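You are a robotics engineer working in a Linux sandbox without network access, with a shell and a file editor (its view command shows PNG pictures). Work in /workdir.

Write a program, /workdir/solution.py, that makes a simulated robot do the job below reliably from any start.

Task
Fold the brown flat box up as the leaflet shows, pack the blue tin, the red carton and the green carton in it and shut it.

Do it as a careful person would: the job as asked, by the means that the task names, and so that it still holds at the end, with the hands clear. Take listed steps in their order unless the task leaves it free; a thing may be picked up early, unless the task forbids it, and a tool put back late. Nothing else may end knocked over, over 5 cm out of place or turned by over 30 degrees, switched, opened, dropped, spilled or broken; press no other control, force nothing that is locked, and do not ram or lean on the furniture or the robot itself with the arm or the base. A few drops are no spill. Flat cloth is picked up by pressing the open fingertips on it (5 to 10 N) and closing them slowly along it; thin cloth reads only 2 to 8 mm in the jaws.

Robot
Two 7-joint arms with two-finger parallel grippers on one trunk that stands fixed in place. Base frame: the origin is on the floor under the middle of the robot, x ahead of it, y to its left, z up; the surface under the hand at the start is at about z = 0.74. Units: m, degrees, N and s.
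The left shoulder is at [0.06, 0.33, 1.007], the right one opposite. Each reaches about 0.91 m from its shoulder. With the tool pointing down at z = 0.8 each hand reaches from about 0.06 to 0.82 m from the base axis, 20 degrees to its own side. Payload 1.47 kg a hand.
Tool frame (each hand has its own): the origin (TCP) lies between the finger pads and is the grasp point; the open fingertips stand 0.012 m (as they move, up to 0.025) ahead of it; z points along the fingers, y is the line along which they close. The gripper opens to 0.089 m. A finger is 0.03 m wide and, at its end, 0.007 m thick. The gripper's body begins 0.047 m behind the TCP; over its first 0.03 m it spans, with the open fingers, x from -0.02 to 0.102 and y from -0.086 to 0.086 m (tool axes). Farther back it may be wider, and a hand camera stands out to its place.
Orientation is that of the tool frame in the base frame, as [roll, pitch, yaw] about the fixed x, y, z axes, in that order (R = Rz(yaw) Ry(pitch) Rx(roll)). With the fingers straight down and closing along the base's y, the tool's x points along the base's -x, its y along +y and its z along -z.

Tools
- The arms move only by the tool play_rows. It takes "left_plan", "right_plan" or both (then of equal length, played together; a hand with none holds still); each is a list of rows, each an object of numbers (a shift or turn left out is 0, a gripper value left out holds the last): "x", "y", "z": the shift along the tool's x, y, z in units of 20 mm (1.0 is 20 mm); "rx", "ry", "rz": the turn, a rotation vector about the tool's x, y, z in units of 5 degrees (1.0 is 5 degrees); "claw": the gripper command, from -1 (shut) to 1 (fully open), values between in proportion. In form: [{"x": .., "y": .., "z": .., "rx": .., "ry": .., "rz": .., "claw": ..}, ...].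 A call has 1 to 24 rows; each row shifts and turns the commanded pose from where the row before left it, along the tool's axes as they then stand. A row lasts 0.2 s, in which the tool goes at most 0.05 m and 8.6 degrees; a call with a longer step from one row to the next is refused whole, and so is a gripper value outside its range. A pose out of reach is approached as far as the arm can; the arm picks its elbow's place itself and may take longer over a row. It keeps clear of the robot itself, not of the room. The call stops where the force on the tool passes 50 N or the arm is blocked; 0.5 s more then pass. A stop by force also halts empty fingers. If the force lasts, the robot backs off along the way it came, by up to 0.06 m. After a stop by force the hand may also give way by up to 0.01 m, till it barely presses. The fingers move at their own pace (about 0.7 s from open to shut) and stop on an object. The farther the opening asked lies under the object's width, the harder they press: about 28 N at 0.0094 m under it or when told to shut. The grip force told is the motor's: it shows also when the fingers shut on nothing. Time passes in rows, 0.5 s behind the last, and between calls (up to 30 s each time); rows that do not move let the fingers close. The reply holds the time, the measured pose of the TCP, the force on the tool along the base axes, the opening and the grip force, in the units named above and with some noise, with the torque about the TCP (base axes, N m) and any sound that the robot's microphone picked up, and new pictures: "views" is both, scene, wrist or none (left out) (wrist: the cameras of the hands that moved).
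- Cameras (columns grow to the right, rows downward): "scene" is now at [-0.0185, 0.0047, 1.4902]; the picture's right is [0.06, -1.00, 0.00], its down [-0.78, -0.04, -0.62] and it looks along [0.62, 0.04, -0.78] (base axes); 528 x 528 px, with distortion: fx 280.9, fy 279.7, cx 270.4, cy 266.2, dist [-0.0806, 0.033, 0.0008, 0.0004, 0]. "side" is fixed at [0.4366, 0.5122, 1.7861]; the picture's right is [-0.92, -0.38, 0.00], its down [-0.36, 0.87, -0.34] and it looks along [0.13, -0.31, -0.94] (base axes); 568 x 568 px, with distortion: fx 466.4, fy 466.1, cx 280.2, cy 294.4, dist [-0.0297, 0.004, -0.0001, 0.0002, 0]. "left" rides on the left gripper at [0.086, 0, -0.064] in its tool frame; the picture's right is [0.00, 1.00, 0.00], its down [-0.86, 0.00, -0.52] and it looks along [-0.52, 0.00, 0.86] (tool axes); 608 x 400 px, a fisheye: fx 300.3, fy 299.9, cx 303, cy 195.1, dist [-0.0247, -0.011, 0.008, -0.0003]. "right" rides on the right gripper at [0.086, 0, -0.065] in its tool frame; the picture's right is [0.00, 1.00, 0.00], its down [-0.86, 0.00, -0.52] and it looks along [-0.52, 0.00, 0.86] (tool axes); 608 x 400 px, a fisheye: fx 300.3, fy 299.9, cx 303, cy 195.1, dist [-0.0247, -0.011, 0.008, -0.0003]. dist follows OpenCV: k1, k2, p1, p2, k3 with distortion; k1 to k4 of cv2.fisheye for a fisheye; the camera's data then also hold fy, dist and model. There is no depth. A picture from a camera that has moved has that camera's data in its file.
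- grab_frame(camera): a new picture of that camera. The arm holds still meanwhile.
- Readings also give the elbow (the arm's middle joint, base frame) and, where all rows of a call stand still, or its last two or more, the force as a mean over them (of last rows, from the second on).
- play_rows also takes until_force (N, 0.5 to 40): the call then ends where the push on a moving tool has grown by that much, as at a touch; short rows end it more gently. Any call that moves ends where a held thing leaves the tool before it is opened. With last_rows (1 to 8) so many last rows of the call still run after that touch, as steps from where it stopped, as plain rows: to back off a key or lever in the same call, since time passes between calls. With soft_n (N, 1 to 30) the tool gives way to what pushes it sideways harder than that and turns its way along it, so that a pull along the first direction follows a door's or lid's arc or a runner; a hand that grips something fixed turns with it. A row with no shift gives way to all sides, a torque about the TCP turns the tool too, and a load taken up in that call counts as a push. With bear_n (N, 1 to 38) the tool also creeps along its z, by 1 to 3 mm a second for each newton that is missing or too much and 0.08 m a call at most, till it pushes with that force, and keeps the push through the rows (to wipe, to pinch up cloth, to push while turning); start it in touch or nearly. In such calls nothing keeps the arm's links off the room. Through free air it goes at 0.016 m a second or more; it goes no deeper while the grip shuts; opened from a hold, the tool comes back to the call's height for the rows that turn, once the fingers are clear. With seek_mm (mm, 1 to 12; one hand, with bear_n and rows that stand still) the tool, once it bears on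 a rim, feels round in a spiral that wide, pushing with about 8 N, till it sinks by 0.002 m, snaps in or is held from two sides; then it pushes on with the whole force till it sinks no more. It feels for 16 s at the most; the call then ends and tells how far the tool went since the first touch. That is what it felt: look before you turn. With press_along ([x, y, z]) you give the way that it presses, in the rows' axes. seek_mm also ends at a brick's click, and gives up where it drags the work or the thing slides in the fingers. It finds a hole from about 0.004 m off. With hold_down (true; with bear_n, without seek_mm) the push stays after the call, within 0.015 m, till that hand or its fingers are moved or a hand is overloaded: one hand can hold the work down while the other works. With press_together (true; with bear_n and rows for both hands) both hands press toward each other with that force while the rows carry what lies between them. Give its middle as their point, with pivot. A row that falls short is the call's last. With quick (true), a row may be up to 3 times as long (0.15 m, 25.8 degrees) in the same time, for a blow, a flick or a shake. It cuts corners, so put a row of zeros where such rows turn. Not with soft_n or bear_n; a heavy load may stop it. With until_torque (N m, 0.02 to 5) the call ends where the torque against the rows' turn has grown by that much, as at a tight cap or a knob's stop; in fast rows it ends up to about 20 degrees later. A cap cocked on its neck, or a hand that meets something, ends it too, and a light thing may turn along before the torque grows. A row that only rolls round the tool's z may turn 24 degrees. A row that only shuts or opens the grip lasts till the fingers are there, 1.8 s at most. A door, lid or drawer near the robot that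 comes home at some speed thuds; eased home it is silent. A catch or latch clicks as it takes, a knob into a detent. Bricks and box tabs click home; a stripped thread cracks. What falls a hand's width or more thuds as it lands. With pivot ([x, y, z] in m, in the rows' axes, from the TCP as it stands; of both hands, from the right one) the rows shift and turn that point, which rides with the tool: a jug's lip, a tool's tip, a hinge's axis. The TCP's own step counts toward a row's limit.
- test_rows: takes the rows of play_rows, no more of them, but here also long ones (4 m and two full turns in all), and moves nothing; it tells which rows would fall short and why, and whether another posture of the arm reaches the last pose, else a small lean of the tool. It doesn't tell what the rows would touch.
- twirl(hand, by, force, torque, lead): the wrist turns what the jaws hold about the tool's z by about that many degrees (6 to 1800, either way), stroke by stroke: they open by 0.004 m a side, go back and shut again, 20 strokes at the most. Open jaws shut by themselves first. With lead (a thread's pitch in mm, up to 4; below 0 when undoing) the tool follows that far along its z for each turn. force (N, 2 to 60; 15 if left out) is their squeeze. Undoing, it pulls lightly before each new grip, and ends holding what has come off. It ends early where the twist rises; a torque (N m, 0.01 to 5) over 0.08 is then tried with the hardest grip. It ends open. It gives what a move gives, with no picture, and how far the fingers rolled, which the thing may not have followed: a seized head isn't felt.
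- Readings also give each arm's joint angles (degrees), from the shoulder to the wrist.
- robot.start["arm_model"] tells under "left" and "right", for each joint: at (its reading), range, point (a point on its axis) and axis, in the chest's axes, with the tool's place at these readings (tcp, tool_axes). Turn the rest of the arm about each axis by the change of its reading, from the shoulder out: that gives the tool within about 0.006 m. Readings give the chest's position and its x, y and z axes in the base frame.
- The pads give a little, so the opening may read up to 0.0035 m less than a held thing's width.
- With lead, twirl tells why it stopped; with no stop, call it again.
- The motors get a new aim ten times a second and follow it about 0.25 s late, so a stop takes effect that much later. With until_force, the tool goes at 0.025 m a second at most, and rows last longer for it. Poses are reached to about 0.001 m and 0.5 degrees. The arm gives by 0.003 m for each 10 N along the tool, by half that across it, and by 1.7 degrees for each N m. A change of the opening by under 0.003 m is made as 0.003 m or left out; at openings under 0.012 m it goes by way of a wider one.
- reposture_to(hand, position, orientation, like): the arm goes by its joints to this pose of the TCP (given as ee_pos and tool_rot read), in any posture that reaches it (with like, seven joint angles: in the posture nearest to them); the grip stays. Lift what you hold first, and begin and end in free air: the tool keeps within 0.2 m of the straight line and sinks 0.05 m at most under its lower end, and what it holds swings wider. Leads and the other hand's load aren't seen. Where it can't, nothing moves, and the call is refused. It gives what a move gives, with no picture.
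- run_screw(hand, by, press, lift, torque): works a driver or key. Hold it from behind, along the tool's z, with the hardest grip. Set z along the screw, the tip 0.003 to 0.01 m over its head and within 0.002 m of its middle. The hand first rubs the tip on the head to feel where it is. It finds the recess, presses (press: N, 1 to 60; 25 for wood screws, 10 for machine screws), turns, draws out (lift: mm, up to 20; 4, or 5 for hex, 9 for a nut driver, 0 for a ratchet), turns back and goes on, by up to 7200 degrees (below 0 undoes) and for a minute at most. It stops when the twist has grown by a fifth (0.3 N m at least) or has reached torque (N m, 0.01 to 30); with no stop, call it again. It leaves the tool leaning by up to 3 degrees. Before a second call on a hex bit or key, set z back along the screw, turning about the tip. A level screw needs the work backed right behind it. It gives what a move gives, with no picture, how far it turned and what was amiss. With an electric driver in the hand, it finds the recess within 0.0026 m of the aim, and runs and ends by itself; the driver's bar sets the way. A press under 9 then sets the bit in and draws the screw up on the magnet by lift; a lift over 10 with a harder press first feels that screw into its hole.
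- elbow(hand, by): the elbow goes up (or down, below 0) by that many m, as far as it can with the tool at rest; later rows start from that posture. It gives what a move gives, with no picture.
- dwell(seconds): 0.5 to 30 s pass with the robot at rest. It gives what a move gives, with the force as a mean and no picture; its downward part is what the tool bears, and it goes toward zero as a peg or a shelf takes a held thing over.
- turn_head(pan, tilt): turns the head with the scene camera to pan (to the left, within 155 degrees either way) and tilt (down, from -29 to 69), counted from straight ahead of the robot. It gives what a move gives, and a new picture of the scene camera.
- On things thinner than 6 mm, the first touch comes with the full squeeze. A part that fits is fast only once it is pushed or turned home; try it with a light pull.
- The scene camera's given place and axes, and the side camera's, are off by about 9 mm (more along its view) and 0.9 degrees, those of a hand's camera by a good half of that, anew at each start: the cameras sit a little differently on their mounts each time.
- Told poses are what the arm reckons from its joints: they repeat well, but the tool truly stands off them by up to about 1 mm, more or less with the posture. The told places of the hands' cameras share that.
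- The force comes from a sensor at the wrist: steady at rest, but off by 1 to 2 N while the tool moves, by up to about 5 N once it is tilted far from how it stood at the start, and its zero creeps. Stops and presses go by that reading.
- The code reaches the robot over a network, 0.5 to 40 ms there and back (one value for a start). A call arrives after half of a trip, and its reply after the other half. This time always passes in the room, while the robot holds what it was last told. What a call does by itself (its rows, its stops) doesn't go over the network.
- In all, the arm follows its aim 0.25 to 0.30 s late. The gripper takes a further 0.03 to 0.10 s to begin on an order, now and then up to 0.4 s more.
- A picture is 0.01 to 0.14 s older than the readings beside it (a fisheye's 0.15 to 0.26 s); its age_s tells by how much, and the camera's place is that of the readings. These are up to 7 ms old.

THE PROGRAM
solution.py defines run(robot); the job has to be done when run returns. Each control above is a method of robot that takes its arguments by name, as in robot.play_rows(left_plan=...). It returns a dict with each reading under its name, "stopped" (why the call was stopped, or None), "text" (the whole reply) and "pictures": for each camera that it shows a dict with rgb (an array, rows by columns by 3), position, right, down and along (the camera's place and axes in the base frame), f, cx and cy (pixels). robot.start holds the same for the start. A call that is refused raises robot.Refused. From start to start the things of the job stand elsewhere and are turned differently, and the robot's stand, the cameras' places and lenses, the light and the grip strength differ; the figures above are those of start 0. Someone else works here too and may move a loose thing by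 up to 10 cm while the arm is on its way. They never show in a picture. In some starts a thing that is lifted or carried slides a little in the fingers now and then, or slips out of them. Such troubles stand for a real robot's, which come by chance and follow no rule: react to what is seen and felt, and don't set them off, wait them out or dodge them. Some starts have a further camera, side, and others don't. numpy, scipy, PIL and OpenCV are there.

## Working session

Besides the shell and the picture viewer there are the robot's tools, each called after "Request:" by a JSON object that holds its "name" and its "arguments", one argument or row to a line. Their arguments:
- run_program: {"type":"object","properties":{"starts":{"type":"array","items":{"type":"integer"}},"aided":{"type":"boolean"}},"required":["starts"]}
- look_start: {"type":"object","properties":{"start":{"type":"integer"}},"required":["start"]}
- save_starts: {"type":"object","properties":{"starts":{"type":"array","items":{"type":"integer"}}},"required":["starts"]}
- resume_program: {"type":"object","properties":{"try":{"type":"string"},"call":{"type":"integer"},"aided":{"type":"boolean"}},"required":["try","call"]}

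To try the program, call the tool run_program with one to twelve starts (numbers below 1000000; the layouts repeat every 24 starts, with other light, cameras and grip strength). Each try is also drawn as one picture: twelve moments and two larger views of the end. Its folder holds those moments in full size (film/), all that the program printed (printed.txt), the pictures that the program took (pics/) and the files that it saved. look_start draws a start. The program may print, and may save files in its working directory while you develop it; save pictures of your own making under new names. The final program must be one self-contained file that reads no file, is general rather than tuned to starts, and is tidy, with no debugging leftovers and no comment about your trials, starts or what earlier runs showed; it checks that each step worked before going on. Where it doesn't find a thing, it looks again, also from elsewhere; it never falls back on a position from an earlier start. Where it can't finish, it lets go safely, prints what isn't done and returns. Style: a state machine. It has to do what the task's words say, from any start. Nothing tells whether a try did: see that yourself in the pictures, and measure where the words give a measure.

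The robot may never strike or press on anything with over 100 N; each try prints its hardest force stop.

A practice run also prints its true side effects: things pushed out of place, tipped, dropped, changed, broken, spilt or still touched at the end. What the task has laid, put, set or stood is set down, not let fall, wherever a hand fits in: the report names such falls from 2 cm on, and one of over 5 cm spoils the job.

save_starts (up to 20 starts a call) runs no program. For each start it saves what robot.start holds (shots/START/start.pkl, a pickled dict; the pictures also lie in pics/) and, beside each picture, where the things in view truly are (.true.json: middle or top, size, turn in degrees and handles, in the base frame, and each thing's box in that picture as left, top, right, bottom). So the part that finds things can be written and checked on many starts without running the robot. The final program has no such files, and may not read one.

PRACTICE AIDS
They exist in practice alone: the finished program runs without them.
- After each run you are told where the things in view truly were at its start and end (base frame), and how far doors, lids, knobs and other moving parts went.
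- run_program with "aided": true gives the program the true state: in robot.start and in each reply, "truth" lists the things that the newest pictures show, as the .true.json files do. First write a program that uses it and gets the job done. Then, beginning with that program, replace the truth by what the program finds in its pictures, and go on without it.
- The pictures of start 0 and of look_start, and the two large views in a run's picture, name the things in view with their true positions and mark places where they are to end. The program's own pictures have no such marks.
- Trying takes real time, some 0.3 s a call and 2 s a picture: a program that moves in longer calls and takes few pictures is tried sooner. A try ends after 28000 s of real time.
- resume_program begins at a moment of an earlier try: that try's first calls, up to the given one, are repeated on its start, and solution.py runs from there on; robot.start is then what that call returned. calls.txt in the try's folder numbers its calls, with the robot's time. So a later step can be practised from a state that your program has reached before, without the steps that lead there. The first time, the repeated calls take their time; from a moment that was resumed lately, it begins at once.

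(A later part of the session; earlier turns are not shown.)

Request:
{"name": "run_program", "arguments": {
  "starts": [0,2,4,5,6,9,12,14,15,17,18,23],
  "aided": true
}}

```text
start 0: the program ran to its end; ended at 27 s after 16 calls; force stops 0; side effects: none; picture: runs/036_start0/film.png
truly, at the start (base frame, m): brown flat box middle [0.608, 0.269, 0.741], turned 26.0 degrees; blue tin middle [0.591, -0.067, 0.755], turned 179.0 degrees; brown flat box inside top [0.607, 0.271, 0.743], turned 26.0 degrees; red carton middle [0.587, -0.15, 0.756], turned 174.0 degrees; green carton middle [0.583, -0.228, 0.755], turned 174.0 degrees; brown flat box left back ear middle [0.449, 0.309, 0.741], turned to 0.0 degrees (shut 90.0, open 0.0); goods board middle [0.587, -0.144, 0.743], turned 177.0 degrees; brown flat box left side middle [0.495, 0.214, 0.741], turned to 0.0 degrees (shut 90.0, open 0.0); brown flat box left lid wing middle [0.412, 0.407, 0.741], turned to 0.0 degrees (shut 90.0, open 0.0); brown flat box back wall middle [0.561, 0.364, 0.741], turned to -0.0 degrees (shut 90.0, open 0.0); brown flat box lid middle [0.517, 0.455, 0.741], turned to -0.0 degrees (shut 90.0, open 0.0); brown flat box left front ear middle [0.542, 0.118, 0.741], turned to -0.0 degrees (shut 90.0, open 0.0); brown flat box lid flap middle [0.475, 0.541, 0.741], turned to 0.0 degrees (shut 90.0, open 0.0); brown flat box front wall middle [0.654, 0.174, 0.741], turned to -0.0 degrees (shut 90.0, open 0.0); brown flat box right back ear middle [0.674, 0.419, 0.741], turned to 0.0 degrees (shut 90.0, open 0.0); brown flat box wall top middle [0.666, 0.149, 0.741], turned to -0.0 degrees (shut 90.0, open 0.0)
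truly, at the end (base frame, m): brown flat box middle [0.608, 0.269, 0.741], turned 26.0 degrees; blue tin middle [0.591, -0.067, 0.755], turned 179.0 degrees; brown flat box inside top [0.607, 0.271, 0.743], turned 26.0 degrees; red carton middle [0.587, -0.15, 0.756], turned 174.0 degrees; green carton middle [0.583, -0.228, 0.755], turned 174.0 degrees; brown flat box back wall middle [0.561, 0.364, 0.741], turned to -0.0 degrees (shut 90.0, open 0.0); brown flat box left front ear middle [0.542, 0.118, 0.741], turned to -0.0 degrees (shut 90.0, open 0.0); brown flat box right side middle [0.721, 0.324, 0.741], turned to 0.0 degrees (shut 90.0, open 0.0); brown flat box left side middle [0.495, 0.214, 0.741], turned to 0.0 degrees (shut 90.0, open 0.0); brown flat box right back ear middle [0.674, 0.419, 0.741], turned to 0.0 degrees (shut 90.0, open 0.0); brown flat box front wall middle [0.654, 0.174, 0.741], turned to -0.0 degrees (shut 90.0, open 0.0); brown flat box left back ear middle [0.449, 0.309, 0.741], turned to 0.0 degrees (shut 90.0, open 0.0); brown flat box lid middle [0.517, 0.455, 0.741], turned to -0.0 degrees (shut 90.0, open 0.0); brown flat box wall top middle [0.666, 0.149, 0.741], turned to -0.0 degrees (shut 90.0, open 0.0); brown flat box right front ear middle [0.767, 0.228, 0.741], turned to -0.0 degrees (shut 90.0, open 0.0); brown flat box right lid wing middle [0.62, 0.508, 0.741], turned to 0.0 degrees (shut 90.0, open 0.0)
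truly, parts that move: brown flat box left back ear turns from 90 (shut) to 0 (open) degrees: 0 at the start, 0 to 0 on the way, 0 at the end; brown flat box left side turns from 90 (shut) to 0 (open) degrees: 0 at the start, 0 to 0 on the way, 0 at the end; brown flat box left lid wing turns from 90 (shut) to 0 (open) degrees: 0 at the start, 0 to 0 on the way, 0 at the end; brown flat box back wall turns from 90 (shut) to 0 (open) degrees: -0 at the start, -0 to -0 on the way, -0 at the end; brown flat box lid turns from 90 (shut) to 0 (open) degrees: -0 at the start, -0 to -0 on the way, -0 at the end; brown flat box left front ear turns from 90 (shut) to 0 (open) degrees: -0 at the start, -0 to -0 on the way, -0 at the end; brown flat box lid flap turns from 90 (shut) to 0 (open) degrees: 0 at the start, 0 to 0 on the way, 0 at the end; brown flat box front wall turns from 90 (shut) to 0 (open) degrees: -0 at the start, -0 to -0 on the way, -0 at the end

start 2: the program ran to its end; ended at 27 s after 16 calls; force stops 0; side effects: none; picture: runs/036_start2/film.png
truly, at the start (base frame, m): brown flat box middle [0.583, 0.199, 0.741], turned 29.0 degrees; blue tin middle [0.584, -0.07, 0.755], turned -163.0 degrees; brown flat box inside top [0.582, 0.201, 0.743], turned 29.0 degrees; red carton middle [0.605, -0.151, 0.756], turned -168.0 degrees; green carton middle [0.625, -0.227, 0.755], turned -168.0 degrees; brown flat box left back ear middle [0.422, 0.231, 0.741], turned to 0.0 degrees (shut 90.0, open 0.0); brown flat box back wall middle [0.532, 0.292, 0.741], turned to -0.0 degrees (shut 90.0, open 0.0); brown flat box left lid wing middle [0.381, 0.327, 0.741], turned to 0.0 degrees (shut 90.0, open 0.0); brown flat box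 lid middle [0.484, 0.38, 0.741], turned to -0.0 degrees (shut 90.0, open 0.0); brown flat box left side middle [0.473, 0.139, 0.741], turned to 0.0 degrees (shut 90.0, open 0.0); brown flat box right back ear middle [0.642, 0.352, 0.741], turned to 0.0 degrees (shut 90.0, open 0.0); goods board middle [0.604, -0.146, 0.743], turned -165.0 degrees; brown flat box lid flap middle [0.437, 0.464, 0.741], turned to 0.0 degrees (shut 90.0, open 0.0); brown flat box right lid wing middle [0.583, 0.438, 0.741], turned to 0.0 degrees (shut 90.0, open 0.0); brown flat box left front ear middle [0.524, 0.045, 0.741], turned to -0.0 degrees (shut 90.0, open 0.0); brown flat box right side middle [0.693, 0.26, 0.741], turned to 0.0 degrees (shut 90.0, open 0.0)
truly, at the end (base frame, m): brown flat box middle [0.583, 0.199, 0.741], turned 29.0 degrees; blue tin middle [0.584, -0.07, 0.755], turned -163.0 degrees; brown flat box inside top [0.582, 0.201, 0.743], turned 29.0 degrees; red carton middle [0.605, -0.151, 0.756], turned -168.0 degrees; green carton middle [0.625, -0.227, 0.755], turned -168.0 degrees; brown flat box left front ear middle [0.524, 0.045, 0.741], turned to -0.0 degrees (shut 90.0, open 0.0); brown flat box back wall middle [0.532, 0.292, 0.741], turned to -0.0 degrees (shut 90.0, open 0.0); brown flat box left side middle [0.473, 0.139, 0.741], turned to 0.0 degrees (shut 90.0, open 0.0); brown flat box right side middle [0.693, 0.26, 0.741], turned to 0.0 degrees (shut 90.0, open 0.0); brown flat box right back ear middle [0.642, 0.352, 0.741], turned to 0.0 degrees (shut 90.0, open 0.0); brown flat box front wall middle [0.634, 0.106, 0.741], turned to -0.0 degrees (shut 90.0, open 0.0); brown flat box left back ear middle [0.422, 0.231, 0.741], turned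 to 0.0 degrees (shut 90.0, open 0.0); brown flat box lid middle [0.484, 0.38, 0.741], turned to -0.0 degrees (shut 90.0, open 0.0); brown flat box wall top middle [0.647, 0.082, 0.741], turned to -0.0 degrees (shut 90.0, open 0.0); brown flat box right front ear middle [0.745, 0.165, 0.741], turned to -0.0 degrees (shut 90.0, open 0.0); brown flat box right lid wing middle [0.583, 0.438, 0.741], turned to 0.0 degrees (shut 90.0, open 0.0)
truly, parts that move: brown flat box left back ear turns from 90 (shut) to 0 (open) degrees: 0 at the start, 0 to 0 on the way, 0 at the end; brown flat box back wall turns from 90 (shut) to 0 (open) degrees: -0 at the start, -0 to -0 on the way, -0 at the end; brown flat box left lid wing turns from 90 (shut) to 0 (open) degrees: 0 at the start, 0 to 0 on the way, 0 at the end; brown flat box lid turns from 90 (shut) to 0 (open) degrees: -0 at the start, -0 to -0 on the way, -0 at the end; brown flat box left side turns from 90 (shut) to 0 (open) degrees: 0 at the start, 0 to 0 on the way, 0 at the end; brown flat box right back ear turns from 90 (shut) to 0 (open) degrees: 0 at the start, 0 to 0 on the way, 0 at the end; brown flat box lid flap turns from 90 (shut) to 0 (open) degrees: 0 at the start, 0 to 0 on the way, 0 at the end; brown flat box right lid wing turns from 90 (shut) to 0 (open) degrees: 0 at the start, 0 to 0 on the way, 0 at the end

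start 4: the program ran to its end; ended at 28 s after 16 calls; force stops 0; side effects: none; picture: runs/036_start4/film.png
truly, at the start (base frame, m): brown flat box middle [0.396, 0.151, 0.741], turned 17.0 degrees; blue tin middle [0.239, -0.181, 0.755], turned -89.0 degrees; brown flat box inside top [0.395, 0.153, 0.743], turned 17.0 degrees; red carton middle [0.323, -0.182, 0.756], turned -94.0 degrees; green carton middle [0.401, -0.183, 0.755], turned -94.0 degrees; brown flat box front wall middle [0.427, 0.05, 0.741], turned to -0.0 degrees (shut 90.0, open 0.0); brown flat box right side middle [0.516, 0.189, 0.741], turned to 0.0 degrees (shut 90.0, open 0.0); brown flat box wall top middle [0.436, 0.024, 0.741], turned to -0.0 degrees (shut 90.0, open 0.0); brown flat box right front ear middle [0.548, 0.086, 0.741], turned to -0.0 degrees (shut 90.0, open 0.0); goods board middle [0.317, -0.182, 0.743], turned -91.0 degrees; brown flat box inner wall middle [0.444, -0.001, 0.741], turned to 0.0 degrees (shut 90.0, open 0.0); brown flat box back wall middle [0.364, 0.252, 0.741], turned to -0.0 degrees (shut 90.0, open 0.0); brown flat box right back ear middle [0.484, 0.289, 0.741], turned to 0.0 degrees (shut 90.0, open 0.0); brown flat box left side middle [0.276, 0.114, 0.741], turned to 0.0 degrees (shut 90.0, open 0.0); brown flat box left front ear middle [0.308, 0.011, 0.741], turned to -0.0 degrees (shut 90.0, open 0.0); box leaflet middle [0.709, 0.263, 0.873], turned -71.0 degrees
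truly, at the end (base frame, m): brown flat box middle [0.396, 0.151, 0.741], turned 17.0 degrees; blue tin middle [0.239, -0.181, 0.755], turned -89.0 degrees; brown flat box inside top [0.395, 0.153, 0.743], turned 17.0 degrees; red carton middle [0.323, -0.182, 0.756], turned -94.0 degrees; green carton middle [0.401, -0.183, 0.755], turned -94.0 degrees; brown flat box left front ear middle [0.308, 0.011, 0.741], turned to -0.0 degrees (shut 90.0, open 0.0); brown flat box back wall middle [0.364, 0.252, 0.741], turned to -0.0 degrees (shut 90.0, open 0.0); brown flat box left side middle [0.276, 0.114, 0.741], turned to 0.0 degrees (shut 90.0, open 0.0); brown flat box right side middle [0.516, 0.189, 0.741], turned to 0.0 degrees (shut 90.0, open 0.0); brown flat box right back ear middle [0.484, 0.289, 0.741], turned to 0.0 degrees (shut 90.0, open 0.0); brown flat box front wall middle [0.427, 0.05, 0.741], turned to -0.0 degrees (shut 90.0, open 0.0); brown flat box left back ear middle [0.245, 0.214, 0.741], turned to 0.0 degrees (shut 90.0, open 0.0); brown flat box lid middle [0.334, 0.348, 0.741], turned to 0.0 degrees (shut 90.0, open 0.0); brown flat box wall top middle [0.436, 0.024, 0.741], turned to -0.0 degrees (shut 90.0, open 0.0); brown flat box right front ear middle [0.548, 0.086, 0.741], turned to -0.0 degrees (shut 90.0, open 0.0); brown flat box right lid wing middle [0.443, 0.386, 0.741], turned to 0.0 degrees (shut 90.0, open 0.0)
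truly, parts that move: brown flat box front wall turns from 90 (shut) to 0 (open) degrees: -0 at the start, -0 to -0 on the way, -0 at the end; brown flat box right side turns from 90 (shut) to 0 (open) degrees: 0 at the start, 0 to 0 on the way, 0 at the end; brown flat box wall top turns from 90 (shut) to 0 (open) degrees: -0 at the start, -0 to -0 on the way, -0 at the end; brown flat box right front ear turns from 90 (shut) to 0 (open) degrees: -0 at the start, -0 to -0 on the way, -0 at the end; brown flat box inner wall turns from 90 (shut) to 0 (open) degrees: 0 at the start, 0 to 0 on the way, 0 at the end; brown flat box back wall turns from 90 (shut) to 0 (open) degrees: -0 at the start, -0 to -0 on the way, -0 at the end; brown flat box right back ear turns from 90 (shut) to 0 (open) degrees: 0 at the start, 0 to 0 on the way, 0 at the end; brown flat box left side turns from 90 (shut) to 0 (open) degrees: 0 at the start, 0 to 0 on the way, 0 at the end

start 5: the program ran to its end; ended at 24 s after 15 calls; force stops 0; side effects: none; picture: runs/036_start5/film.png
truly, at the start (base frame, m): brown flat box middle [0.475, 0.05, 0.741], turned 38.0 degrees; blue tin middle [0.453, -0.34, 0.755], turned -4.0 degrees; brown flat box inside top [0.474, 0.052, 0.743], turned 38.0 degrees; red carton middle [0.462, -0.257, 0.756], turned -9.0 degrees; green carton middle [0.47, -0.179, 0.755], turned -9.0 degrees; goods board middle [0.461, -0.263, 0.743], turned -6.0 degrees; brown flat box back wall middle [0.409, 0.133, 0.741], turned to -0.0 degrees (shut 90.0, open 0.0); brown flat box left back ear middle [0.311, 0.055, 0.741], turned to 0.0 degrees (shut 90.0, open 0.0); brown flat box left front ear middle [0.443, -0.112, 0.741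], turned to -0.0 degrees (shut 90.0, open 0.0); brown flat box left side middle [0.376, -0.027, 0.741], turned to 0.0 degrees (shut 90.0, open 0.0); brown flat box lid middle [0.347, 0.212, 0.741], turned to -0.0 degrees (shut 90.0, open 0.0); brown flat box left lid wing middle [0.254, 0.143, 0.741], turned to 0.0 degrees (shut 90.0, open 0.0); brown flat box right back ear middle [0.508, 0.211, 0.741], turned to 0.0 degrees (shut 90.0, open 0.0); brown flat box front wall middle [0.54, -0.033, 0.741], turned to -0.0 degrees (shut 90.0, open 0.0); brown flat box right side middle [0.573, 0.128, 0.741], turned to 0.0 degrees (shut 90.0, open 0.0); thumb nut middle [0.595, -0.442, 0.748], turned 90.0 degrees
truly, at the end (base frame, m): brown flat box middle [0.475, 0.05, 0.741], turned 38.0 degrees; blue tin middle [0.453, -0.34, 0.755], turned -4.0 degrees; brown flat box inside top [0.474, 0.052, 0.743], turned 38.0 degrees; red carton middle [0.462, -0.257, 0.756], turned -9.0 degrees; green carton middle [0.47, -0.179, 0.755], turned -9.0 degrees; brown flat box left front ear middle [0.443, -0.112, 0.741], turned to -0.0 degrees (shut 90.0, open 0.0); brown flat box back wall middle [0.409, 0.133, 0.741], turned to -0.0 degrees (shut 90.0, open 0.0); brown flat box left side middle [0.376, -0.027, 0.741], turned to 0.0 degrees (shut 90.0, open 0.0); brown flat box right side middle [0.573, 0.128, 0.741], turned to 0.0 degrees (shut 90.0, open 0.0); brown flat box right back ear middle [0.508, 0.211, 0.741], turned to 0.0 degrees (shut 90.0, open 0.0); brown flat box front wall middle [0.54, -0.033, 0.741], turned to -0.0 degrees (shut 90.0, open 0.0); brown flat box left back ear middle [0.311, 0.055, 0.741], turned to 0.0 degrees (shut 90.0, open 0.0); brown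 flat box lid middle [0.347, 0.212, 0.741], turned to -0.0 degrees (shut 90.0, open 0.0); brown flat box wall top middle [0.557, -0.054, 0.741], turned to -0.0 degrees (shut 90.0, open 0.0); brown flat box right front ear middle [0.64, 0.044, 0.741], turned to -0.0 degrees (shut 90.0, open 0.0); goods board middle [0.461, -0.263, 0.743], turned -6.0 degrees
truly, parts that move: brown flat box back wall turns from 90 (shut) to 0 (open) degrees: -0 at the start, -0 to -0 on the way, -0 at the end; brown flat box left back ear turns from 90 (shut) to 0 (open) degrees: 0 at the start, 0 to 0 on the way, 0 at the end; brown flat box left front ear turns from 90 (shut) to 0 (open) degrees: -0 at the start, -0 to -0 on the way, -0 at the end; brown flat box left side turns from 90 (shut) to 0 (open) degrees: 0 at the start, 0 to 0 on the way, 0 at the end; brown flat box lid turns from 90 (shut) to 0 (open) degrees: -0 at the start, -0 to -0 on the way, -0 at the end; brown flat box left lid wing turns from 90 (shut) to 0 (open) degrees: 0 at the start, 0 to 0 on the way, 0 at the end; brown flat box right back ear turns from 90 (shut) to 0 (open) degrees: 0 at the start, 0 to 0 on the way, 0 at the end; brown flat box front wall turns from 90 (shut) to 0 (open) degrees: -0 at the start, -0 to -0 on the way, -0 at the end

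start 6: the program ran to its end; ended at 30 s after 16 calls; force stops 0; side effects: none; picture: runs/036_start6/film.png
truly, at the start (base frame, m): brown flat box middle [0.378, 0.166, 0.741], turned -34.0 degrees; blue tin middle [0.255, -0.134, 0.755], turned -89.0 degrees; brown flat box inside top [0.379, 0.168, 0.743], turned -34.0 degrees; red carton middle [0.339, -0.135, 0.756], turned -94.0 degrees; green carton middle [0.417, -0.135, 0.755], turned -94.0 degrees; goods board middle [0.333, -0.135, 0.743], turned -91.0 degrees; brown flat box back wall middle [0.437, 0.254, 0.741], turned to -0.0 degrees (shut 90.0, open 0.0); brown flat box right side middle [0.483, 0.096, 0.741], turned to 0.0 degrees (shut 90.0, open 0.0); brown flat box right back ear middle [0.541, 0.184, 0.741], turned to 0.0 degrees (shut 90.0, open 0.0); brown flat box right front ear middle [0.423, 0.007, 0.741], turned to -0.0 degrees (shut 90.0, open 0.0); yellow towel middle [0.609, -0.218, 0.741], its own corners [[0.742, -0.355, 0.742], [0.746, -0.094, 0.741], [0.483, -0.087, 0.741], [0.48, -0.348, 0.741]], 100% lying open; brown flat box front wall middle [0.319, 0.078, 0.741], turned to -0.0 degrees (shut 90.0, open 0.0); brown flat box wall top middle [0.304, 0.056, 0.741], turned to -0.0 degrees (shut 90.0, open 0.0); thumb nut middle [0.495, -0.392, 0.748], turned 90.0 degrees; brown flat box left side middle [0.274, 0.236, 0.741], turned to 0.0 degrees (shut 90.0, open 0.0); brown flat box lid middle [0.493, 0.338, 0.741], turned to 0.0 degrees (shut 90.0, open 0.0)
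truly, at the end (base frame, m): brown flat box middle [0.378, 0.166, 0.741], turned -34.0 degrees; blue tin middle [0.255, -0.134, 0.755], turned -89.0 degrees; brown flat box inside top [0.379, 0.168, 0.743], turned -34.0 degrees; red carton middle [0.339, -0.135, 0.756], turned -94.0 degrees; green carton middle [0.417, -0.135, 0.755], turned -94.0 degrees; brown flat box back wall middle [0.437, 0.254, 0.741], turned to -0.0 degrees (shut 90.0, open 0.0); brown flat box left front ear middle [0.214, 0.147, 0.741], turned to -0.0 degrees (shut 90.0, open 0.0); brown flat box left side middle [0.274, 0.236, 0.741], turned to 0.0 degrees (shut 90.0, open 0.0); brown flat box right side middle [0.483, 0.096, 0.741], turned to 0.0 degrees (shut 90.0, open 0.0); brown flat box right back ear middle [0.541, 0.184, 0.741], turned to 0.0 degrees (shut 90.0, open 0.0); brown flat box front wall middle [0.319, 0.078, 0.741], turned to -0.0 degrees (shut 90.0, open 0.0); brown flat box left back ear middle [0.332, 0.324, 0.741], turned to 0.0 degrees (shut 90.0, open 0.0); brown flat box lid middle [0.493, 0.338, 0.741], turned to 0.0 degrees (shut 90.0, open 0.0); brown flat box right front ear middle [0.423, 0.007, 0.741], turned to -0.0 degrees (shut 90.0, open 0.0); brown flat box wall top middle [0.304, 0.056, 0.741], turned to -0.0 degrees (shut 90.0, open 0.0); brown flat box right lid wing middle [0.591, 0.276, 0.741], turned to 0.0 degrees (shut 90.0, open 0.0)
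truly, parts that move: brown flat box back wall turns from 90 (shut) to 0 (open) degrees: -0 at the start, -0 to -0 on the way, -0 at the end; brown flat box right side turns from 90 (shut) to 0 (open) degrees: 0 at the start, 0 to 0 on the way, 0 at the end; brown flat box right back ear turns from 90 (shut) to 0 (open) degrees: 0 at the start, 0 to 0 on the way, 0 at the end; brown flat box right front ear turns from 90 (shut) to 0 (open) degrees: -0 at the start, -0 to -0 on the way, -0 at the end; brown flat box front wall turns from 90 (shut) to 0 (open) degrees: -0 at the start, -0 to -0 on the way, -0 at the end; brown flat box wall top turns from 90 (shut) to 0 (open) degrees: -0 at the start, -0 to -0 on the way, -0 at the end; brown flat box left side turns from 90 (shut) to 0 (open) degrees: 0 at the start, 0 to 0 on the way, 0 at the end; brown flat box lid turns from 90 (shut) to 0 (open) degrees: 0 at the start, 0 to 0 on the way, 0 at the end

start 9: the program ran to its end; ended at 26 s after 16 calls; force stops 0; side effects: none; picture: runs/036_start9/film.png
truly, at the start (base frame, m): brown flat box middle [0.358, 0.163, 0.741], turned -20.0 degrees; blue tin middle [0.256, -0.159, 0.755], turned -106.0 degrees; brown flat box inside top [0.358, 0.165, 0.743], turned -20.0 degrees; red carton middle [0.336, -0.185, 0.756], turned -111.0 degrees; green carton middle [0.411, -0.209, 0.755], turned -111.0 degrees; goods board middle [0.331, -0.183, 0.743], turned -108.0 degrees; brown flat box right side middle [0.476, 0.12, 0.741], turned to 0.0 degrees (shut 90.0, open 0.0); brown flat box back wall middle [0.394, 0.263, 0.741], turned to -0.0 degrees (shut 90.0, open 0.0); brown flat box right back ear middle [0.511, 0.219, 0.741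], turned to 0.0 degrees (shut 90.0, open 0.0); brown flat box front wall middle [0.321, 0.064, 0.741], turned to -0.0 degrees (shut 90.0, open 0.0); brown flat box right front ear middle [0.439, 0.019, 0.741], turned to -0.0 degrees (shut 90.0, open 0.0); brown flat box lid middle [0.428, 0.357, 0.741], turned to 0.0 degrees (shut 90.0, open 0.0); brown flat box right lid wing middle [0.538, 0.32, 0.741], turned to 0.0 degrees (shut 90.0, open 0.0); brown flat box wall top middle [0.312, 0.038, 0.741], turned to -0.0 degrees (shut 90.0, open 0.0); brown flat box left side middle [0.239, 0.206, 0.741], turned to 0.0 degrees (shut 90.0, open 0.0); brown flat box left back ear middle [0.276, 0.305, 0.741], turned to 0.0 degrees (shut 90.0, open 0.0)
truly, at the end (base frame, m): brown flat box middle [0.358, 0.163, 0.741], turned -20.0 degrees; blue tin middle [0.256, -0.159, 0.755], turned -106.0 degrees; brown flat box inside top [0.358, 0.165, 0.743], turned -20.0 degrees; red carton middle [0.336, -0.185, 0.756], turned -111.0 degrees; green carton middle [0.411, -0.209, 0.755], turned -111.0 degrees; brown flat box left front ear middle [0.203, 0.105, 0.741], turned to -0.0 degrees (shut 90.0, open 0.0); brown flat box back wall middle [0.394, 0.263, 0.741], turned to -0.0 degrees (shut 90.0, open 0.0); brown flat box left side middle [0.239, 0.206, 0.741], turned to 0.0 degrees (shut 90.0, open 0.0); brown flat box right side middle [0.476, 0.12, 0.741], turned to 0.0 degrees (shut 90.0, open 0.0); brown flat box right back ear middle [0.511, 0.219, 0.741], turned to 0.0 degrees (shut 90.0, open 0.0); brown flat box front wall middle [0.321, 0.064, 0.741], turned to -0.0 degrees (shut 90.0, open 0.0); brown flat box lid middle [0.428, 0.357, 0.741], turned to 0.0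 degrees (shut 90.0, open 0.0); brown flat box left back ear middle [0.276, 0.305, 0.741], turned to 0.0 degrees (shut 90.0, open 0.0); brown flat box right front ear middle [0.439, 0.019, 0.741], turned to -0.0 degrees (shut 90.0, open 0.0); brown flat box wall top middle [0.312, 0.038, 0.741], turned to -0.0 degrees (shut 90.0, open 0.0); brown flat box right lid wing middle [0.538, 0.32, 0.741], turned to 0.0 degrees (shut 90.0, open 0.0)
truly, parts that move: brown flat box right side turns from 90 (shut) to 0 (open) degrees: 0 at the start, 0 to 0 on the way, 0 at the end; brown flat box back wall turns from 90 (shut) to 0 (open) degrees: -0 at the start, -0 to -0 on the way, -0 at the end; brown flat box right back ear turns from 90 (shut) to 0 (open) degrees: 0 at the start, 0 to 0 on the way, 0 at the end; brown flat box front wall turns from 90 (shut) to 0 (open) degrees: -0 at the start, -0 to -0 on the way, -0 at the end; brown flat box right front ear turns from 90 (shut) to 0 (open) degrees: -0 at the start, -0 to -0 on the way, -0 at the end; brown flat box lid turns from 90 (shut) to 0 (open) degrees: 0 at the start, 0 to 0 on the way, 0 at the end; brown flat box right lid wing turns from 90 (shut) to 0 (open) degrees: 0 at the start, 0 to 0 on the way, 0 at the end; brown flat box wall top turns from 90 (shut) to 0 (open) degrees: -0 at the start, -0 to -0 on the way, -0 at the end

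start 12: the program ran to its end; ended at 27 s after 16 calls; force stops 0; side effects: none; picture: runs/036_start12/film.png
truly, at the start (base frame, m): brown flat box middle [0.351, 0.159, 0.741], turned -5.0 degrees; blue tin middle [0.26, -0.167, 0.755], turned -73.0 degrees; brown flat box inside top [0.351, 0.16, 0.743], turned -5.0 degrees; red carton middle [0.341, -0.145, 0.756], turned -78.0 degrees; green carton middle [0.416, -0.125, 0.755], turned -78.0 degrees; brown flat box right side middle [0.476, 0.148, 0.741], turned to 0.0 degrees (shut 90.0, open 0.0); goods board middle [0.335, -0.147, 0.743], turned -75.0 degrees; brown flat box right back ear middle [0.485, 0.252, 0.741], turned to 0.0 degrees (shut 90.0, open 0.0); brown flat box right front ear middle [0.467, 0.041, 0.741], turned to -0.0 degrees (shut 90.0, open 0.0); brown flat box back wall middle [0.36, 0.264, 0.741], turned to -0.0 degrees (shut 90.0, open 0.0); brown flat box front wall middle [0.342, 0.053, 0.741], turned to -0.0 degrees (shut 90.0, open 0.0); brown flat box wall top middle [0.34, 0.026, 0.741], turned to -0.0 degrees (shut 90.0, open 0.0); brown flat box inner wall middle [0.337, -0.001, 0.741], turned to 0.0 degrees (shut 90.0, open 0.0); yellow towel middle [0.609, -0.218, 0.741], its own corners [[0.742, -0.355, 0.742], [0.746, -0.094, 0.741], [0.483, -0.087, 0.741], [0.48, -0.348, 0.741]], 100% lying open; thumb nut middle [0.495, -0.392, 0.748], turned 90.0 degrees; brown flat box right lid wing middle [0.484, 0.357, 0.741], turned to 0.0 degrees (shut 90.0, open 0.0)
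truly, at the end (base frame, m): brown flat box middle [0.351, 0.159, 0.741], turned -5.0 degrees; blue tin middle [0.26, -0.167, 0.755], turned -73.0 degrees; brown flat box inside top [0.351, 0.16, 0.743], turned -5.0 degrees; red carton middle [0.341, -0.145, 0.756], turned -78.0 degrees; green carton middle [0.416, -0.125, 0.755], turned -78.0 degrees; brown flat box left front ear middle [0.217, 0.063, 0.741], turned to -0.0 degrees (shut 90.0, open 0.0); brown flat box back wall middle [0.36, 0.264, 0.741], turned to -0.0 degrees (shut 90.0, open 0.0); brown flat box left side middle [0.226, 0.17, 0.741], turned to 0.0 degrees (shut 90.0, open 0.0); brown flat box right side middle [0.476, 0.148, 0.741], turned to 0.0 degrees (shut 90.0, open 0.0); brown flat box right back ear middle [0.485, 0.252, 0.741], turned to 0.0 degrees (shut 90.0, open 0.0); brown flat box front wall middle [0.342, 0.053, 0.741], turned to -0.0 degrees (shut 90.0, open 0.0); brown flat box left back ear middle [0.235, 0.274, 0.741], turned to 0.0 degrees (shut 90.0, open 0.0); brown flat box lid middle [0.369, 0.364, 0.741], turned to 0.0 degrees (shut 90.0, open 0.0); brown flat box wall top middle [0.34, 0.026, 0.741], turned to -0.0 degrees (shut 90.0, open 0.0); brown flat box right front ear middle [0.467, 0.041, 0.741], turned to -0.0 degrees (shut 90.0, open 0.0); brown flat box right lid wing middle [0.484, 0.357, 0.741], turned to 0.0 degrees (shut 90.0, open 0.0)
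truly, parts that move: brown flat box right side turns from 90 (shut) to 0 (open) degrees: 0 at the start, 0 to 0 on the way, 0 at the end; brown flat box right back ear turns from 90 (shut) to 0 (open) degrees: 0 at the start, 0 to 0 on the way, 0 at the end; brown flat box right front ear turns from 90 (shut) to 0 (open) degrees: -0 at the start, -0 to -0 on the way, -0 at the end; brown flat box back wall turns from 90 (shut) to 0 (open) degrees: -0 at the start, -0 to -0 on the way, -0 at the end; brown flat box front wall turns from 90 (shut) to 0 (open) degrees: -0 at the start, -0 to -0 on the way, -0 at the end; brown flat box wall top turns from 90 (shut) to 0 (open) degrees: -0 at the start, -0 to -0 on the way, -0 at the end; brown flat box inner wall turns from 90 (shut) to 0 (open) degrees: 0 at the start, 0 to 0 on the way, 0 at the end; brown flat box right lid wing turns from 90 (shut) to 0 (open) degrees: 0 at the start, 0 to 0 on the way, 0 at the end

start 14: the program ran to its end; ended at 28 s after 16 calls; force stops 0; side effects: none; picture: runs/036_start14/film.png
truly, at the start (base frame, m): brown flat box middle [0.398, 0.168, 0.741], turned 14.0 degrees; blue tin middle [0.252, -0.161, 0.755], turned -98.0 degrees; brown flat box inside top [0.398, 0.169, 0.743], turned 14.0 degrees; red carton middle [0.335, -0.175, 0.756], turned -103.0 degrees; green carton middle [0.412, -0.189, 0.755], turned -103.0 degrees; brown flat box right side middle [0.52, 0.197, 0.741], turned to 0.0 degrees (shut 90.0, open 0.0); box leaflet middle [0.707, 0.157, 0.873], turned -106.0 degrees; brown flat box right front ear middle [0.546, 0.093, 0.741], turned to -0.0 degrees (shut 90.0, open 0.0); brown flat box right back ear middle [0.495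, 0.299, 0.741], turned to 0.0 degrees (shut 90.0, open 0.0); brown flat box front wall middle [0.423, 0.065, 0.741], turned to -0.0 degrees (shut 90.0, open 0.0); brown flat box wall top middle [0.43, 0.038, 0.741], turned to -0.0 degrees (shut 90.0, open 0.0); brown flat box back wall middle [0.373, 0.27, 0.741], turned to -0.0 degrees (shut 90.0, open 0.0); brown flat box inner wall middle [0.436, 0.012, 0.741], turned to 0.0 degrees (shut 90.0, open 0.0); goods board middle [0.329, -0.174, 0.743], turned -100.0 degrees; brown flat box right lid wing middle [0.461, 0.398, 0.741], turned to 0.0 degrees (shut 90.0, open 0.0); brown flat box left side middle [0.276, 0.138, 0.741], turned to 0.0 degrees (shut 90.0, open 0.0)
truly, at the end (base frame, m): brown flat box middle [0.398, 0.168, 0.741], turned 14.0 degrees; blue tin middle [0.252, -0.161, 0.755], turned -98.0 degrees; brown flat box inside top [0.398, 0.169, 0.743], turned 14.0 degrees; red carton middle [0.335, -0.175, 0.756], turned -103.0 degrees; green carton middle [0.412, -0.189, 0.755], turned -103.0 degrees; brown flat box left front ear middle [0.302, 0.034, 0.741], turned to -0.0 degrees (shut 90.0, open 0.0); brown flat box back wall middle [0.373, 0.27, 0.741], turned to -0.0 degrees (shut 90.0, open 0.0); brown flat box left side middle [0.276, 0.138, 0.741], turned to 0.0 degrees (shut 90.0, open 0.0); brown flat box right side middle [0.52, 0.197, 0.741], turned to 0.0 degrees (shut 90.0, open 0.0); brown flat box right back ear middle [0.495, 0.299, 0.741], turned to 0.0 degrees (shut 90.0, open 0.0); brown flat box front wall middle [0.423, 0.065, 0.741], turned to -0.0 degrees (shut 90.0, open 0.0); brown flat box lid middle [0.349, 0.368, 0.741], turned to 0.0 degrees (shut 90.0, open 0.0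); brown flat box left back ear middle [0.251, 0.24, 0.741], turned to 0.0 degrees (shut 90.0, open 0.0); brown flat box right front ear middle [0.546, 0.093, 0.741], turned to -0.0 degrees (shut 90.0, open 0.0); brown flat box wall top middle [0.43, 0.038, 0.741], turned to -0.0 degrees (shut 90.0, open 0.0); brown flat box right lid wing middle [0.461, 0.398, 0.741], turned to 0.0 degrees (shut 90.0, open 0.0)
truly, parts that move: brown flat box right side turns from 90 (shut) to 0 (open) degrees: 0 at the start, 0 to 0 on the way, 0 at the end; brown flat box right front ear turns from 90 (shut) to 0 (open) degrees: -0 at the start, -0 to -0 on the way, -0 at the end; brown flat box right back ear turns from 90 (shut) to 0 (open) degrees: 0 at the start, 0 to 0 on the way, 0 at the end; brown flat box front wall turns from 90 (shut) to 0 (open) degrees: -0 at the start, -0 to -0 on the way, -0 at the end; brown flat box wall top turns from 90 (shut) to 0 (open) degrees: -0 at the start, -0 to -0 on the way, -0 at the end; brown flat box back wall turns from 90 (shut) to 0 (open) degrees: -0 at the start, -0 to -0 on the way, -0 at the end; brown flat box inner wall turns from 90 (shut) to 0 (open) degrees: 0 at the start, 0 to 0 on the way, 0 at the end; brown flat box right lid wing turns from 90 (shut) to 0 (open) degrees: 0 at the start, 0 to 0 on the way, 0 at the end

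start 15: the program ran to its end; ended at 24 s after 16 calls; force stops 0; side effects: none; picture: runs/036_start15/film.png
truly, at the start (base frame, m): brown flat box middle [0.404, 0.093, 0.741], turned 4.0 degrees; blue tin middle [0.358, -0.326, 0.755], turned -1.0 degrees; brown flat box inside top [0.403, 0.094, 0.743], turned 4.0 degrees; red carton middle [0.362, -0.242, 0.756], turned -6.0 degrees; green carton middle [0.366, -0.164, 0.755], turned -6.0 degrees; brown flat box right side middle [0.529, 0.101, 0.741], turned to 0.0 degrees (shut 90.0, open 0.0); brown flat box back wall middle [0.396, 0.198, 0.741], turned to -0.0 degrees (shut 90.0, open 0.0); brown flat box right back ear middle [0.522, 0.206, 0.741], turned to 0.0 degrees (shut 90.0, open 0.0); brown flat box front wall middle [0.411, -0.013, 0.741], turned to -0.0 degrees (shut 90.0, open 0.0); brown flat box right front ear middle [0.536, -0.006, 0.741], turned to -0.0 degrees (shut 90.0, open 0.0); brown flat box wall top middle [0.413, -0.04, 0.741], turned to -0.0 degrees (shut 90.0, open 0.0); brown flat box left side middle [0.278, 0.084, 0.741], turned to 0.0 degrees (shut 90.0, open 0.0); brown flat box inner wall middle [0.414, -0.067, 0.741], turned to 0.0 degrees (shut 90.0, open 0.0); brown flat box left back ear middle [0.271, 0.189, 0.741], turned to 0.0 degrees (shut 90.0, open 0.0); brown flat box lid middle [0.39, 0.298, 0.741], turned to 0.0 degrees (shut 90.0, open 0.0); brown flat box left front ear middle [0.286, -0.023, 0.741], turned to -0.0 degrees (shut 90.0, open 0.0)
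truly, at the end (base frame, m): brown flat box middle [0.404, 0.093, 0.741], turned 4.0 degrees; blue tin middle [0.358, -0.326, 0.755], turned -1.0 degrees; brown flat box inside top [0.403, 0.094, 0.743], turned 4.0 degrees; red carton middle [0.362, -0.242, 0.756], turned -6.0 degrees; green carton middle [0.366, -0.164, 0.755], turned -6.0 degrees; brown flat box left front ear middle [0.286, -0.023, 0.741], turned to -0.0 degrees (shut 90.0, open 0.0); brown flat box left side middle [0.278, 0.084, 0.741], turned to 0.0 degrees (shut 90.0, open 0.0); brown flat box back wall middle [0.396, 0.198, 0.741], turned to -0.0 degrees (shut 90.0, open 0.0); brown flat box right side middle [0.529, 0.101, 0.741], turned to 0.0 degrees (shut 90.0, open 0.0); brown flat box right back ear middle [0.522, 0.206, 0.741], turned to 0.0 degrees (shut 90.0, open 0.0); brown flat box front wall middle [0.411, -0.013, 0.741], turned to -0.0 degrees (shut 90.0, open 0.0); brown flat box left back ear middle [0.271, 0.189, 0.741], turned to 0.0 degrees (shut 90.0, open 0.0); brown flat box lid middle [0.39, 0.298, 0.741], turned to 0.0 degrees (shut 90.0, open 0.0); brown flat box wall top middle [0.413, -0.04, 0.741], turned to -0.0 degrees (shut 90.0, open 0.0); brown flat box right front ear middle [0.536, -0.006, 0.741], turned to -0.0 degrees (shut 90.0, open 0.0); brown flat box right lid wing middle [0.505, 0.309, 0.741], turned to 0.0 degrees (shut 90.0, open 0.0)
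truly, parts that move: brown flat box right side turns from 90 (shut) to 0 (open) degrees: 0 at the start, 0 to 0 on the way, 0 at the end; brown flat box back wall turns from 90 (shut) to 0 (open) degrees: -0 at the start, -0 to -0 on the way, -0 at the end; brown flat box right back ear turns from 90 (shut) to 0 (open) degrees: 0 at the start, 0 to 0 on the way, 0 at the end; brown flat box front wall turns from 90 (shut) to 0 (open) degrees: -0 at the start, -0 to -0 on the way, -0 at the end; brown flat box right front ear turns from 90 (shut) to 0 (open) degrees: -0 at the start, -0 to -0 on the way, -0 at the end; brown flat box wall top turns from 90 (shut) to 0 (open) degrees: -0 at the start, -0 to -0 on the way, -0 at the end; brown flat box left side turns from 90 (shut) to 0 (open) degrees: 0 at the start, 0 to 0 on the way, 0 at the end; brown flat box inner wall turns from 90 (shut) to 0 (open) degrees: 0 at the start, 0 to 0 on the way, 0 at the end

start 17: the program ran to its end; ended at 26 s after 16 calls; force stops 0; side effects: none; picture: runs/036_start17/film.png
truly, at the start (base frame, m): brown flat box middle [0.425, 0.197, 0.741], turned 0.0 degrees; blue tin middle [0.257, -0.141, 0.755], turned -79.0 degrees; brown flat box inside top [0.425, 0.199, 0.743], turned 0.0 degrees; red carton middle [0.34, -0.128, 0.756], turned -84.0 degrees; green carton middle [0.417, -0.115, 0.755], turned -84.0 degrees; brown flat box back wall middle [0.424, 0.303, 0.741], turned to -0.0 degrees (shut 90.0, open 0.0); brown flat box left side middle [0.299, 0.197, 0.741], turned to 0.0 degrees (shut 90.0, open 0.0); brown flat box front wall middle [0.425, 0.091, 0.741], turned to -0.0 degrees (shut 90.0, open 0.0); goods board middle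 [0.334, -0.128, 0.743], turned -81.0 degrees; brown flat box right side middle [0.551, 0.198, 0.741], turned to 0.0 degrees (shut 90.0, open 0.0); brown flat box wall top middle [0.426, 0.064, 0.741], turned to -0.0 degrees (shut 90.0, open 0.0); brown flat box left back ear middle [0.299, 0.302, 0.741], turned to 0.0 degrees (shut 90.0, open 0.0); brown flat box left front ear middle [0.3, 0.089, 0.741], turned to -0.0 degrees (shut 90.0, open 0.0); brown flat box right back ear middle [0.55, 0.303, 0.741], turned to 0.0 degrees (shut 90.0, open 0.0); box leaflet middle [0.691, 0.187, 0.873], turned -99.0 degrees; brown flat box inner wall middle [0.426, 0.037, 0.741], turned to -0.0 degrees (shut 90.0, open 0.0)
truly, at the end (base frame, m): brown flat box middle [0.425, 0.197, 0.741], turned 0.0 degrees; blue tin middle [0.257, -0.141, 0.755], turned -79.0 degrees; brown flat box inside top [0.425, 0.199, 0.743], turned 0.0 degrees; red carton middle [0.34, -0.128, 0.756], turned -84.0 degrees; green carton middle [0.417, -0.115, 0.755], turned -84.0 degrees; brown flat box left front ear middle [0.3, 0.089, 0.741], turned to -0.0 degrees (shut 90.0, open 0.0); brown flat box back wall middle [0.424, 0.303, 0.741], turned to -0.0 degrees (shut 90.0, open 0.0); brown flat box left side middle [0.299, 0.197, 0.741], turned to 0.0 degrees (shut 90.0, open 0.0); brown flat box right side middle [0.551, 0.198, 0.741], turned to 0.0 degrees (shut 90.0, open 0.0); brown flat box right back ear middle [0.55, 0.303, 0.741], turned to 0.0 degrees (shut 90.0, open 0.0); brown flat box front wall middle [0.425, 0.091, 0.741], turned to -0.0 degrees (shut 90.0, open 0.0); brown flat box left back ear middle [0.299, 0.302, 0.741], turned to 0.0 degrees (shut 90.0, open 0.0);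 brown flat box lid middle [0.424, 0.403, 0.741], turned to 0.0 degrees (shut 90.0, open 0.0); box leaflet middle [0.691, 0.187, 0.873], turned -99.0 degrees; brown flat box wall top middle [0.426, 0.064, 0.741], turned to -0.0 degrees (shut 90.0, open 0.0); brown flat box right front ear middle [0.551, 0.09, 0.741], turned to -0.0 degrees (shut 90.0, open 0.0)
truly, parts that move: brown flat box back wall turns from 90 (shut) to 0 (open) degrees: -0 at the start, -0 to -0 on the way, -0 at the end; brown flat box left side turns from 90 (shut) to 0 (open) degrees: 0 at the start, 0 to 0 on the way, 0 at the end; brown flat box front wall turns from 90 (shut) to 0 (open) degrees: -0 at the start, -0 to -0 on the way, -0 at the end; brown flat box right side turns from 90 (shut) to 0 (open) degrees: 0 at the start, 0 to 0 on the way, 0 at the end; brown flat box wall top turns from 90 (shut) to 0 (open) degrees: -0 at the start, -0 to -0 on the way, -0 at the end; brown flat box left back ear turns from 90 (shut) to 0 (open) degrees: 0 at the start, 0 to 0 on the way, 0 at the end; brown flat box left front ear turns from 90 (shut) to 0 (open) degrees: -0 at the start, -0 to -0 on the way, -0 at the end; brown flat box right back ear turns from 90 (shut) to 0 (open) degrees: 0 at the start, 0 to 0 on the way, 0 at the end

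start 18: the program ran to its end; ended at 27 s after 16 calls; force stops 0; side effects: none; picture: runs/036_start18/film.png
truly, at the start (base frame, m): brown flat box middle [0.457, 0.169, 0.741], turned -37.0 degrees; blue tin middle [0.372, -0.126, 0.755], turned -91.0 degrees; brown flat box inside top [0.458, 0.17, 0.743], turned -37.0 degrees; red carton middle [0.456, -0.131, 0.756], turned -96.0 degrees; green carton middle [0.534, -0.136, 0.755], turned -96.0 degrees; goods board middle [0.45, -0.131, 0.743], turned -93.0 degrees; brown flat box left side middle [0.357, 0.245, 0.741], turned to 0.0 degrees (shut 90.0, open 0.0); brown flat box front wall middle [0.393, 0.085, 0.741], turned to -0.0 degrees (shut 90.0, open 0.0); brown flat box back wall middle [0.521, 0.253, 0.741], turned to -0.0 degrees (shut 90.0, open 0.0); brown flat box wall top middle [0.376, 0.063, 0.741], turned to -0.0 degrees (shut 90.0, open 0.0); brown flat box left front ear middle [0.292, 0.159, 0.741], turned to -0.0 degrees (shut 90.0, open 0.0); brown flat box left back ear middle [0.42, 0.328, 0.741], turned to 0.0 degrees (shut 90.0, open 0.0); brown flat box inner wall middle [0.36, 0.041, 0.741], turned to 0.0 degrees (shut 90.0, open 0.0); brown flat box right side middle [0.557, 0.093, 0.741], turned to 0.0 degrees (shut 90.0, open 0.0); brown flat box right front ear middle [0.492, 0.007, 0.741], turned to -0.0 degrees (shut 90.0, open 0.0); brown flat box right back ear middle [0.62, 0.177, 0.741], turned to 0.0 degrees (shut 90.0, open 0.0)
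truly, at the end (base frame, m): brown flat box middle [0.457, 0.169, 0.741], turned -37.0 degrees; blue tin middle [0.372, -0.126, 0.755], turned -91.0 degrees; brown flat box inside top [0.458, 0.17, 0.743], turned -37.0 degrees; red carton middle [0.456, -0.131, 0.756], turned -96.0 degrees; green carton middle [0.534, -0.136, 0.755], turned -96.0 degrees; brown flat box back wall middle [0.521, 0.253, 0.741], turned to -0.0 degrees (shut 90.0, open 0.0); brown flat box left front ear middle [0.292, 0.159, 0.741], turned to -0.0 degrees (shut 90.0, open 0.0); brown flat box front wall middle [0.393, 0.085, 0.741], turned to -0.0 degrees (shut 90.0, open 0.0); brown flat box wall top middle [0.376, 0.063, 0.741], turned to -0.0 degrees (shut 90.0, open 0.0); brown flat box lid middle [0.581, 0.333, 0.741], turned to 0.0 degrees (shut 90.0, open 0.0); brown flat box inner wall middle [0.36, 0.041, 0.741], turned to 0.0 degrees (shut 90.0, open 0.0); brown flat box right back ear middle [0.62, 0.177, 0.741], turned to 0.0 degrees (shut 90.0, open 0.0); brown flat box left side middle [0.357, 0.245, 0.741], turned to 0.0 degrees (shut 90.0, open 0.0); brown flat box left back ear middle [0.42, 0.328, 0.741], turned to 0.0 degrees (shut 90.0, open 0.0); brown flat box right lid wing middle [0.675, 0.266, 0.741], turned to 0.0 degrees (shut 90.0, open 0.0); brown flat box left lid wing middle [0.491, 0.405, 0.741], turned to 0.0 degrees (shut 90.0, open 0.0)
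truly, parts that move: brown flat box left side turns from 90 (shut) to 0 (open) degrees: 0 at the start, 0 to 0 on the way, 0 at the end; brown flat box front wall turns from 90 (shut) to 0 (open) degrees: -0 at the start, -0 to -0 on the way, -0 at the end; brown flat box back wall turns from 90 (shut) to 0 (open) degrees: -0 at the start, -0 to -0 on the way, -0 at the end; brown flat box wall top turns from 90 (shut) to 0 (open) degrees: -0 at the start, -0 to -0 on the way, -0 at the end; brown flat box left front ear turns from 90 (shut) to 0 (open) degrees: -0 at the start, -0 to -0 on the way, -0 at the end; brown flat box left back ear turns from 90 (shut) to 0 (open) degrees: 0 at the start, 0 to 0 on the way, 0 at the end; brown flat box inner wall turns from 90 (shut) to 0 (open) degrees: 0 at the start, 0 to 0 on the way, 0 at the end; brown flat box right side turns from 90 (shut) to 0 (open) degrees: 0 at the start, 0 to 0 on the way, 0 at the end

start 23: the program ran to its end; ended at 26 s after 16 calls; force stops 0; side effects: none; picture: runs/036_start23/film.png
truly, at the start (base frame, m): brown flat box middle [0.379, 0.11, 0.741], turned -16.0 degrees; blue tin middle [0.366, -0.283, 0.755], turned -5.0 degrees; brown flat box inside top [0.379, 0.111, 0.743], turned -16.0 degrees; red carton middle [0.376, -0.2, 0.756], turned -10.0 degrees; green carton middle [0.386, -0.122, 0.755], turned -10.0 degrees; goods board middle [0.376, -0.206, 0.743], turned -7.0 degrees; brown flat box back wall middle [0.407, 0.211, 0.741], turned to -0.0 degrees (shut 90.0, open 0.0); brown flat box right back ear middle [0.528, 0.177, 0.741], turned to 0.0 degrees (shut 90.0, open 0.0); brown flat box right side middle [0.5, 0.076, 0.741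], turned to 0.0 degrees (shut 90.0, open 0.0); brown flat box lid middle [0.434, 0.308, 0.741], turned to 0.0 degrees (shut 90.0, open 0.0); brown flat box front wall middle [0.35, 0.008, 0.741], turned to -0.0 degrees (shut 90.0, open 0.0); brown flat box right lid wing middle [0.546, 0.28, 0.741], turned to 0.0 degrees (shut 90.0, open 0.0); brown flat box right front ear middle [0.471, -0.028, 0.741], turned to -0.0 degrees (shut 90.0, open 0.0); brown flat box left back ear middle [0.286, 0.245, 0.741], turned to 0.0 degrees (shut 90.0, open 0.0); brown flat box left side middle [0.258, 0.143, 0.741], turned to 0.0 degrees (shut 90.0, open 0.0); brown flat box wall top middle [0.343, -0.019, 0.741], turned to -0.0 degrees (shut 90.0, open 0.0)
truly, at the end (base frame, m): brown flat box middle [0.379, 0.11, 0.741], turned -16.0 degrees; blue tin middle [0.366, -0.283, 0.755], turned -5.0 degrees; brown flat box inside top [0.379, 0.111, 0.743], turned -16.0 degrees; red carton middle [0.376, -0.2, 0.756], turned -10.0 degrees; green carton middle [0.386, -0.122, 0.755], turned -10.0 degrees; brown flat box left front ear middle [0.229, 0.04, 0.741], turned to -0.0 degrees (shut 90.0, open 0.0); brown flat box back wall middle [0.407, 0.211, 0.741], turned to -0.0 degrees (shut 90.0, open 0.0); brown flat box left side middle [0.258, 0.143, 0.741], turned to 0.0 degrees (shut 90.0, open 0.0); brown flat box right side middle [0.5, 0.076, 0.741], turned to 0.0 degrees (shut 90.0, open 0.0); brown flat box right back ear middle [0.528, 0.177, 0.741], turned to 0.0 degrees (shut 90.0, open 0.0); brown flat box front wall middle [0.35, 0.008, 0.741], turned to -0.0 degrees (shut 90.0, open 0.0); brown flat box lid middle [0.434, 0.308, 0.741], turned to 0.0 degrees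 (shut 90.0, open 0.0); brown flat box left back ear middle [0.286, 0.245, 0.741], turned to 0.0 degrees (shut 90.0, open 0.0); brown flat box right front ear middle [0.471, -0.028, 0.741], turned to -0.0 degrees (shut 90.0, open 0.0); brown flat box wall top middle [0.343, -0.019, 0.741], turned to -0.0 degrees (shut 90.0, open 0.0); brown flat box right lid wing middle [0.546, 0.28, 0.741], turned to 0.0 degrees (shut 90.0, open 0.0)
truly, parts that move: brown flat box back wall turns from 90 (shut) to 0 (open) degrees: -0 at the start, -0 to -0 on the way, -0 at the end; brown flat box right back ear turns from 90 (shut) to 0 (open) degrees: 0 at the start, 0 to 0 on the way, 0 at the end; brown flat box right side turns from 90 (shut) to 0 (open) degrees: 0 at the start, 0 to 0 on the way, 0 at the end; brown flat box lid turns from 90 (shut) to 0 (open) degrees: 0 at the start, 0 to 0 on the way, 0 at the end; brown flat box front wall turns from 90 (shut) to 0 (open) degrees: -0 at the start, -0 to -0 on the way, -0 at the end; brown flat box right lid wing turns from 90 (shut) to 0 (open) degrees: 0 at the start, 0 to 0 on the way, 0 at the end; brown flat box right front ear turns from 90 (shut) to 0 (open) degrees: -0 at the start, -0 to -0 on the way, -0 at the end; brown flat box left back ear turns from 90 (shut) to 0 (open) degrees: 0 at the start, 0 to 0 on the way, 0 at the end
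```

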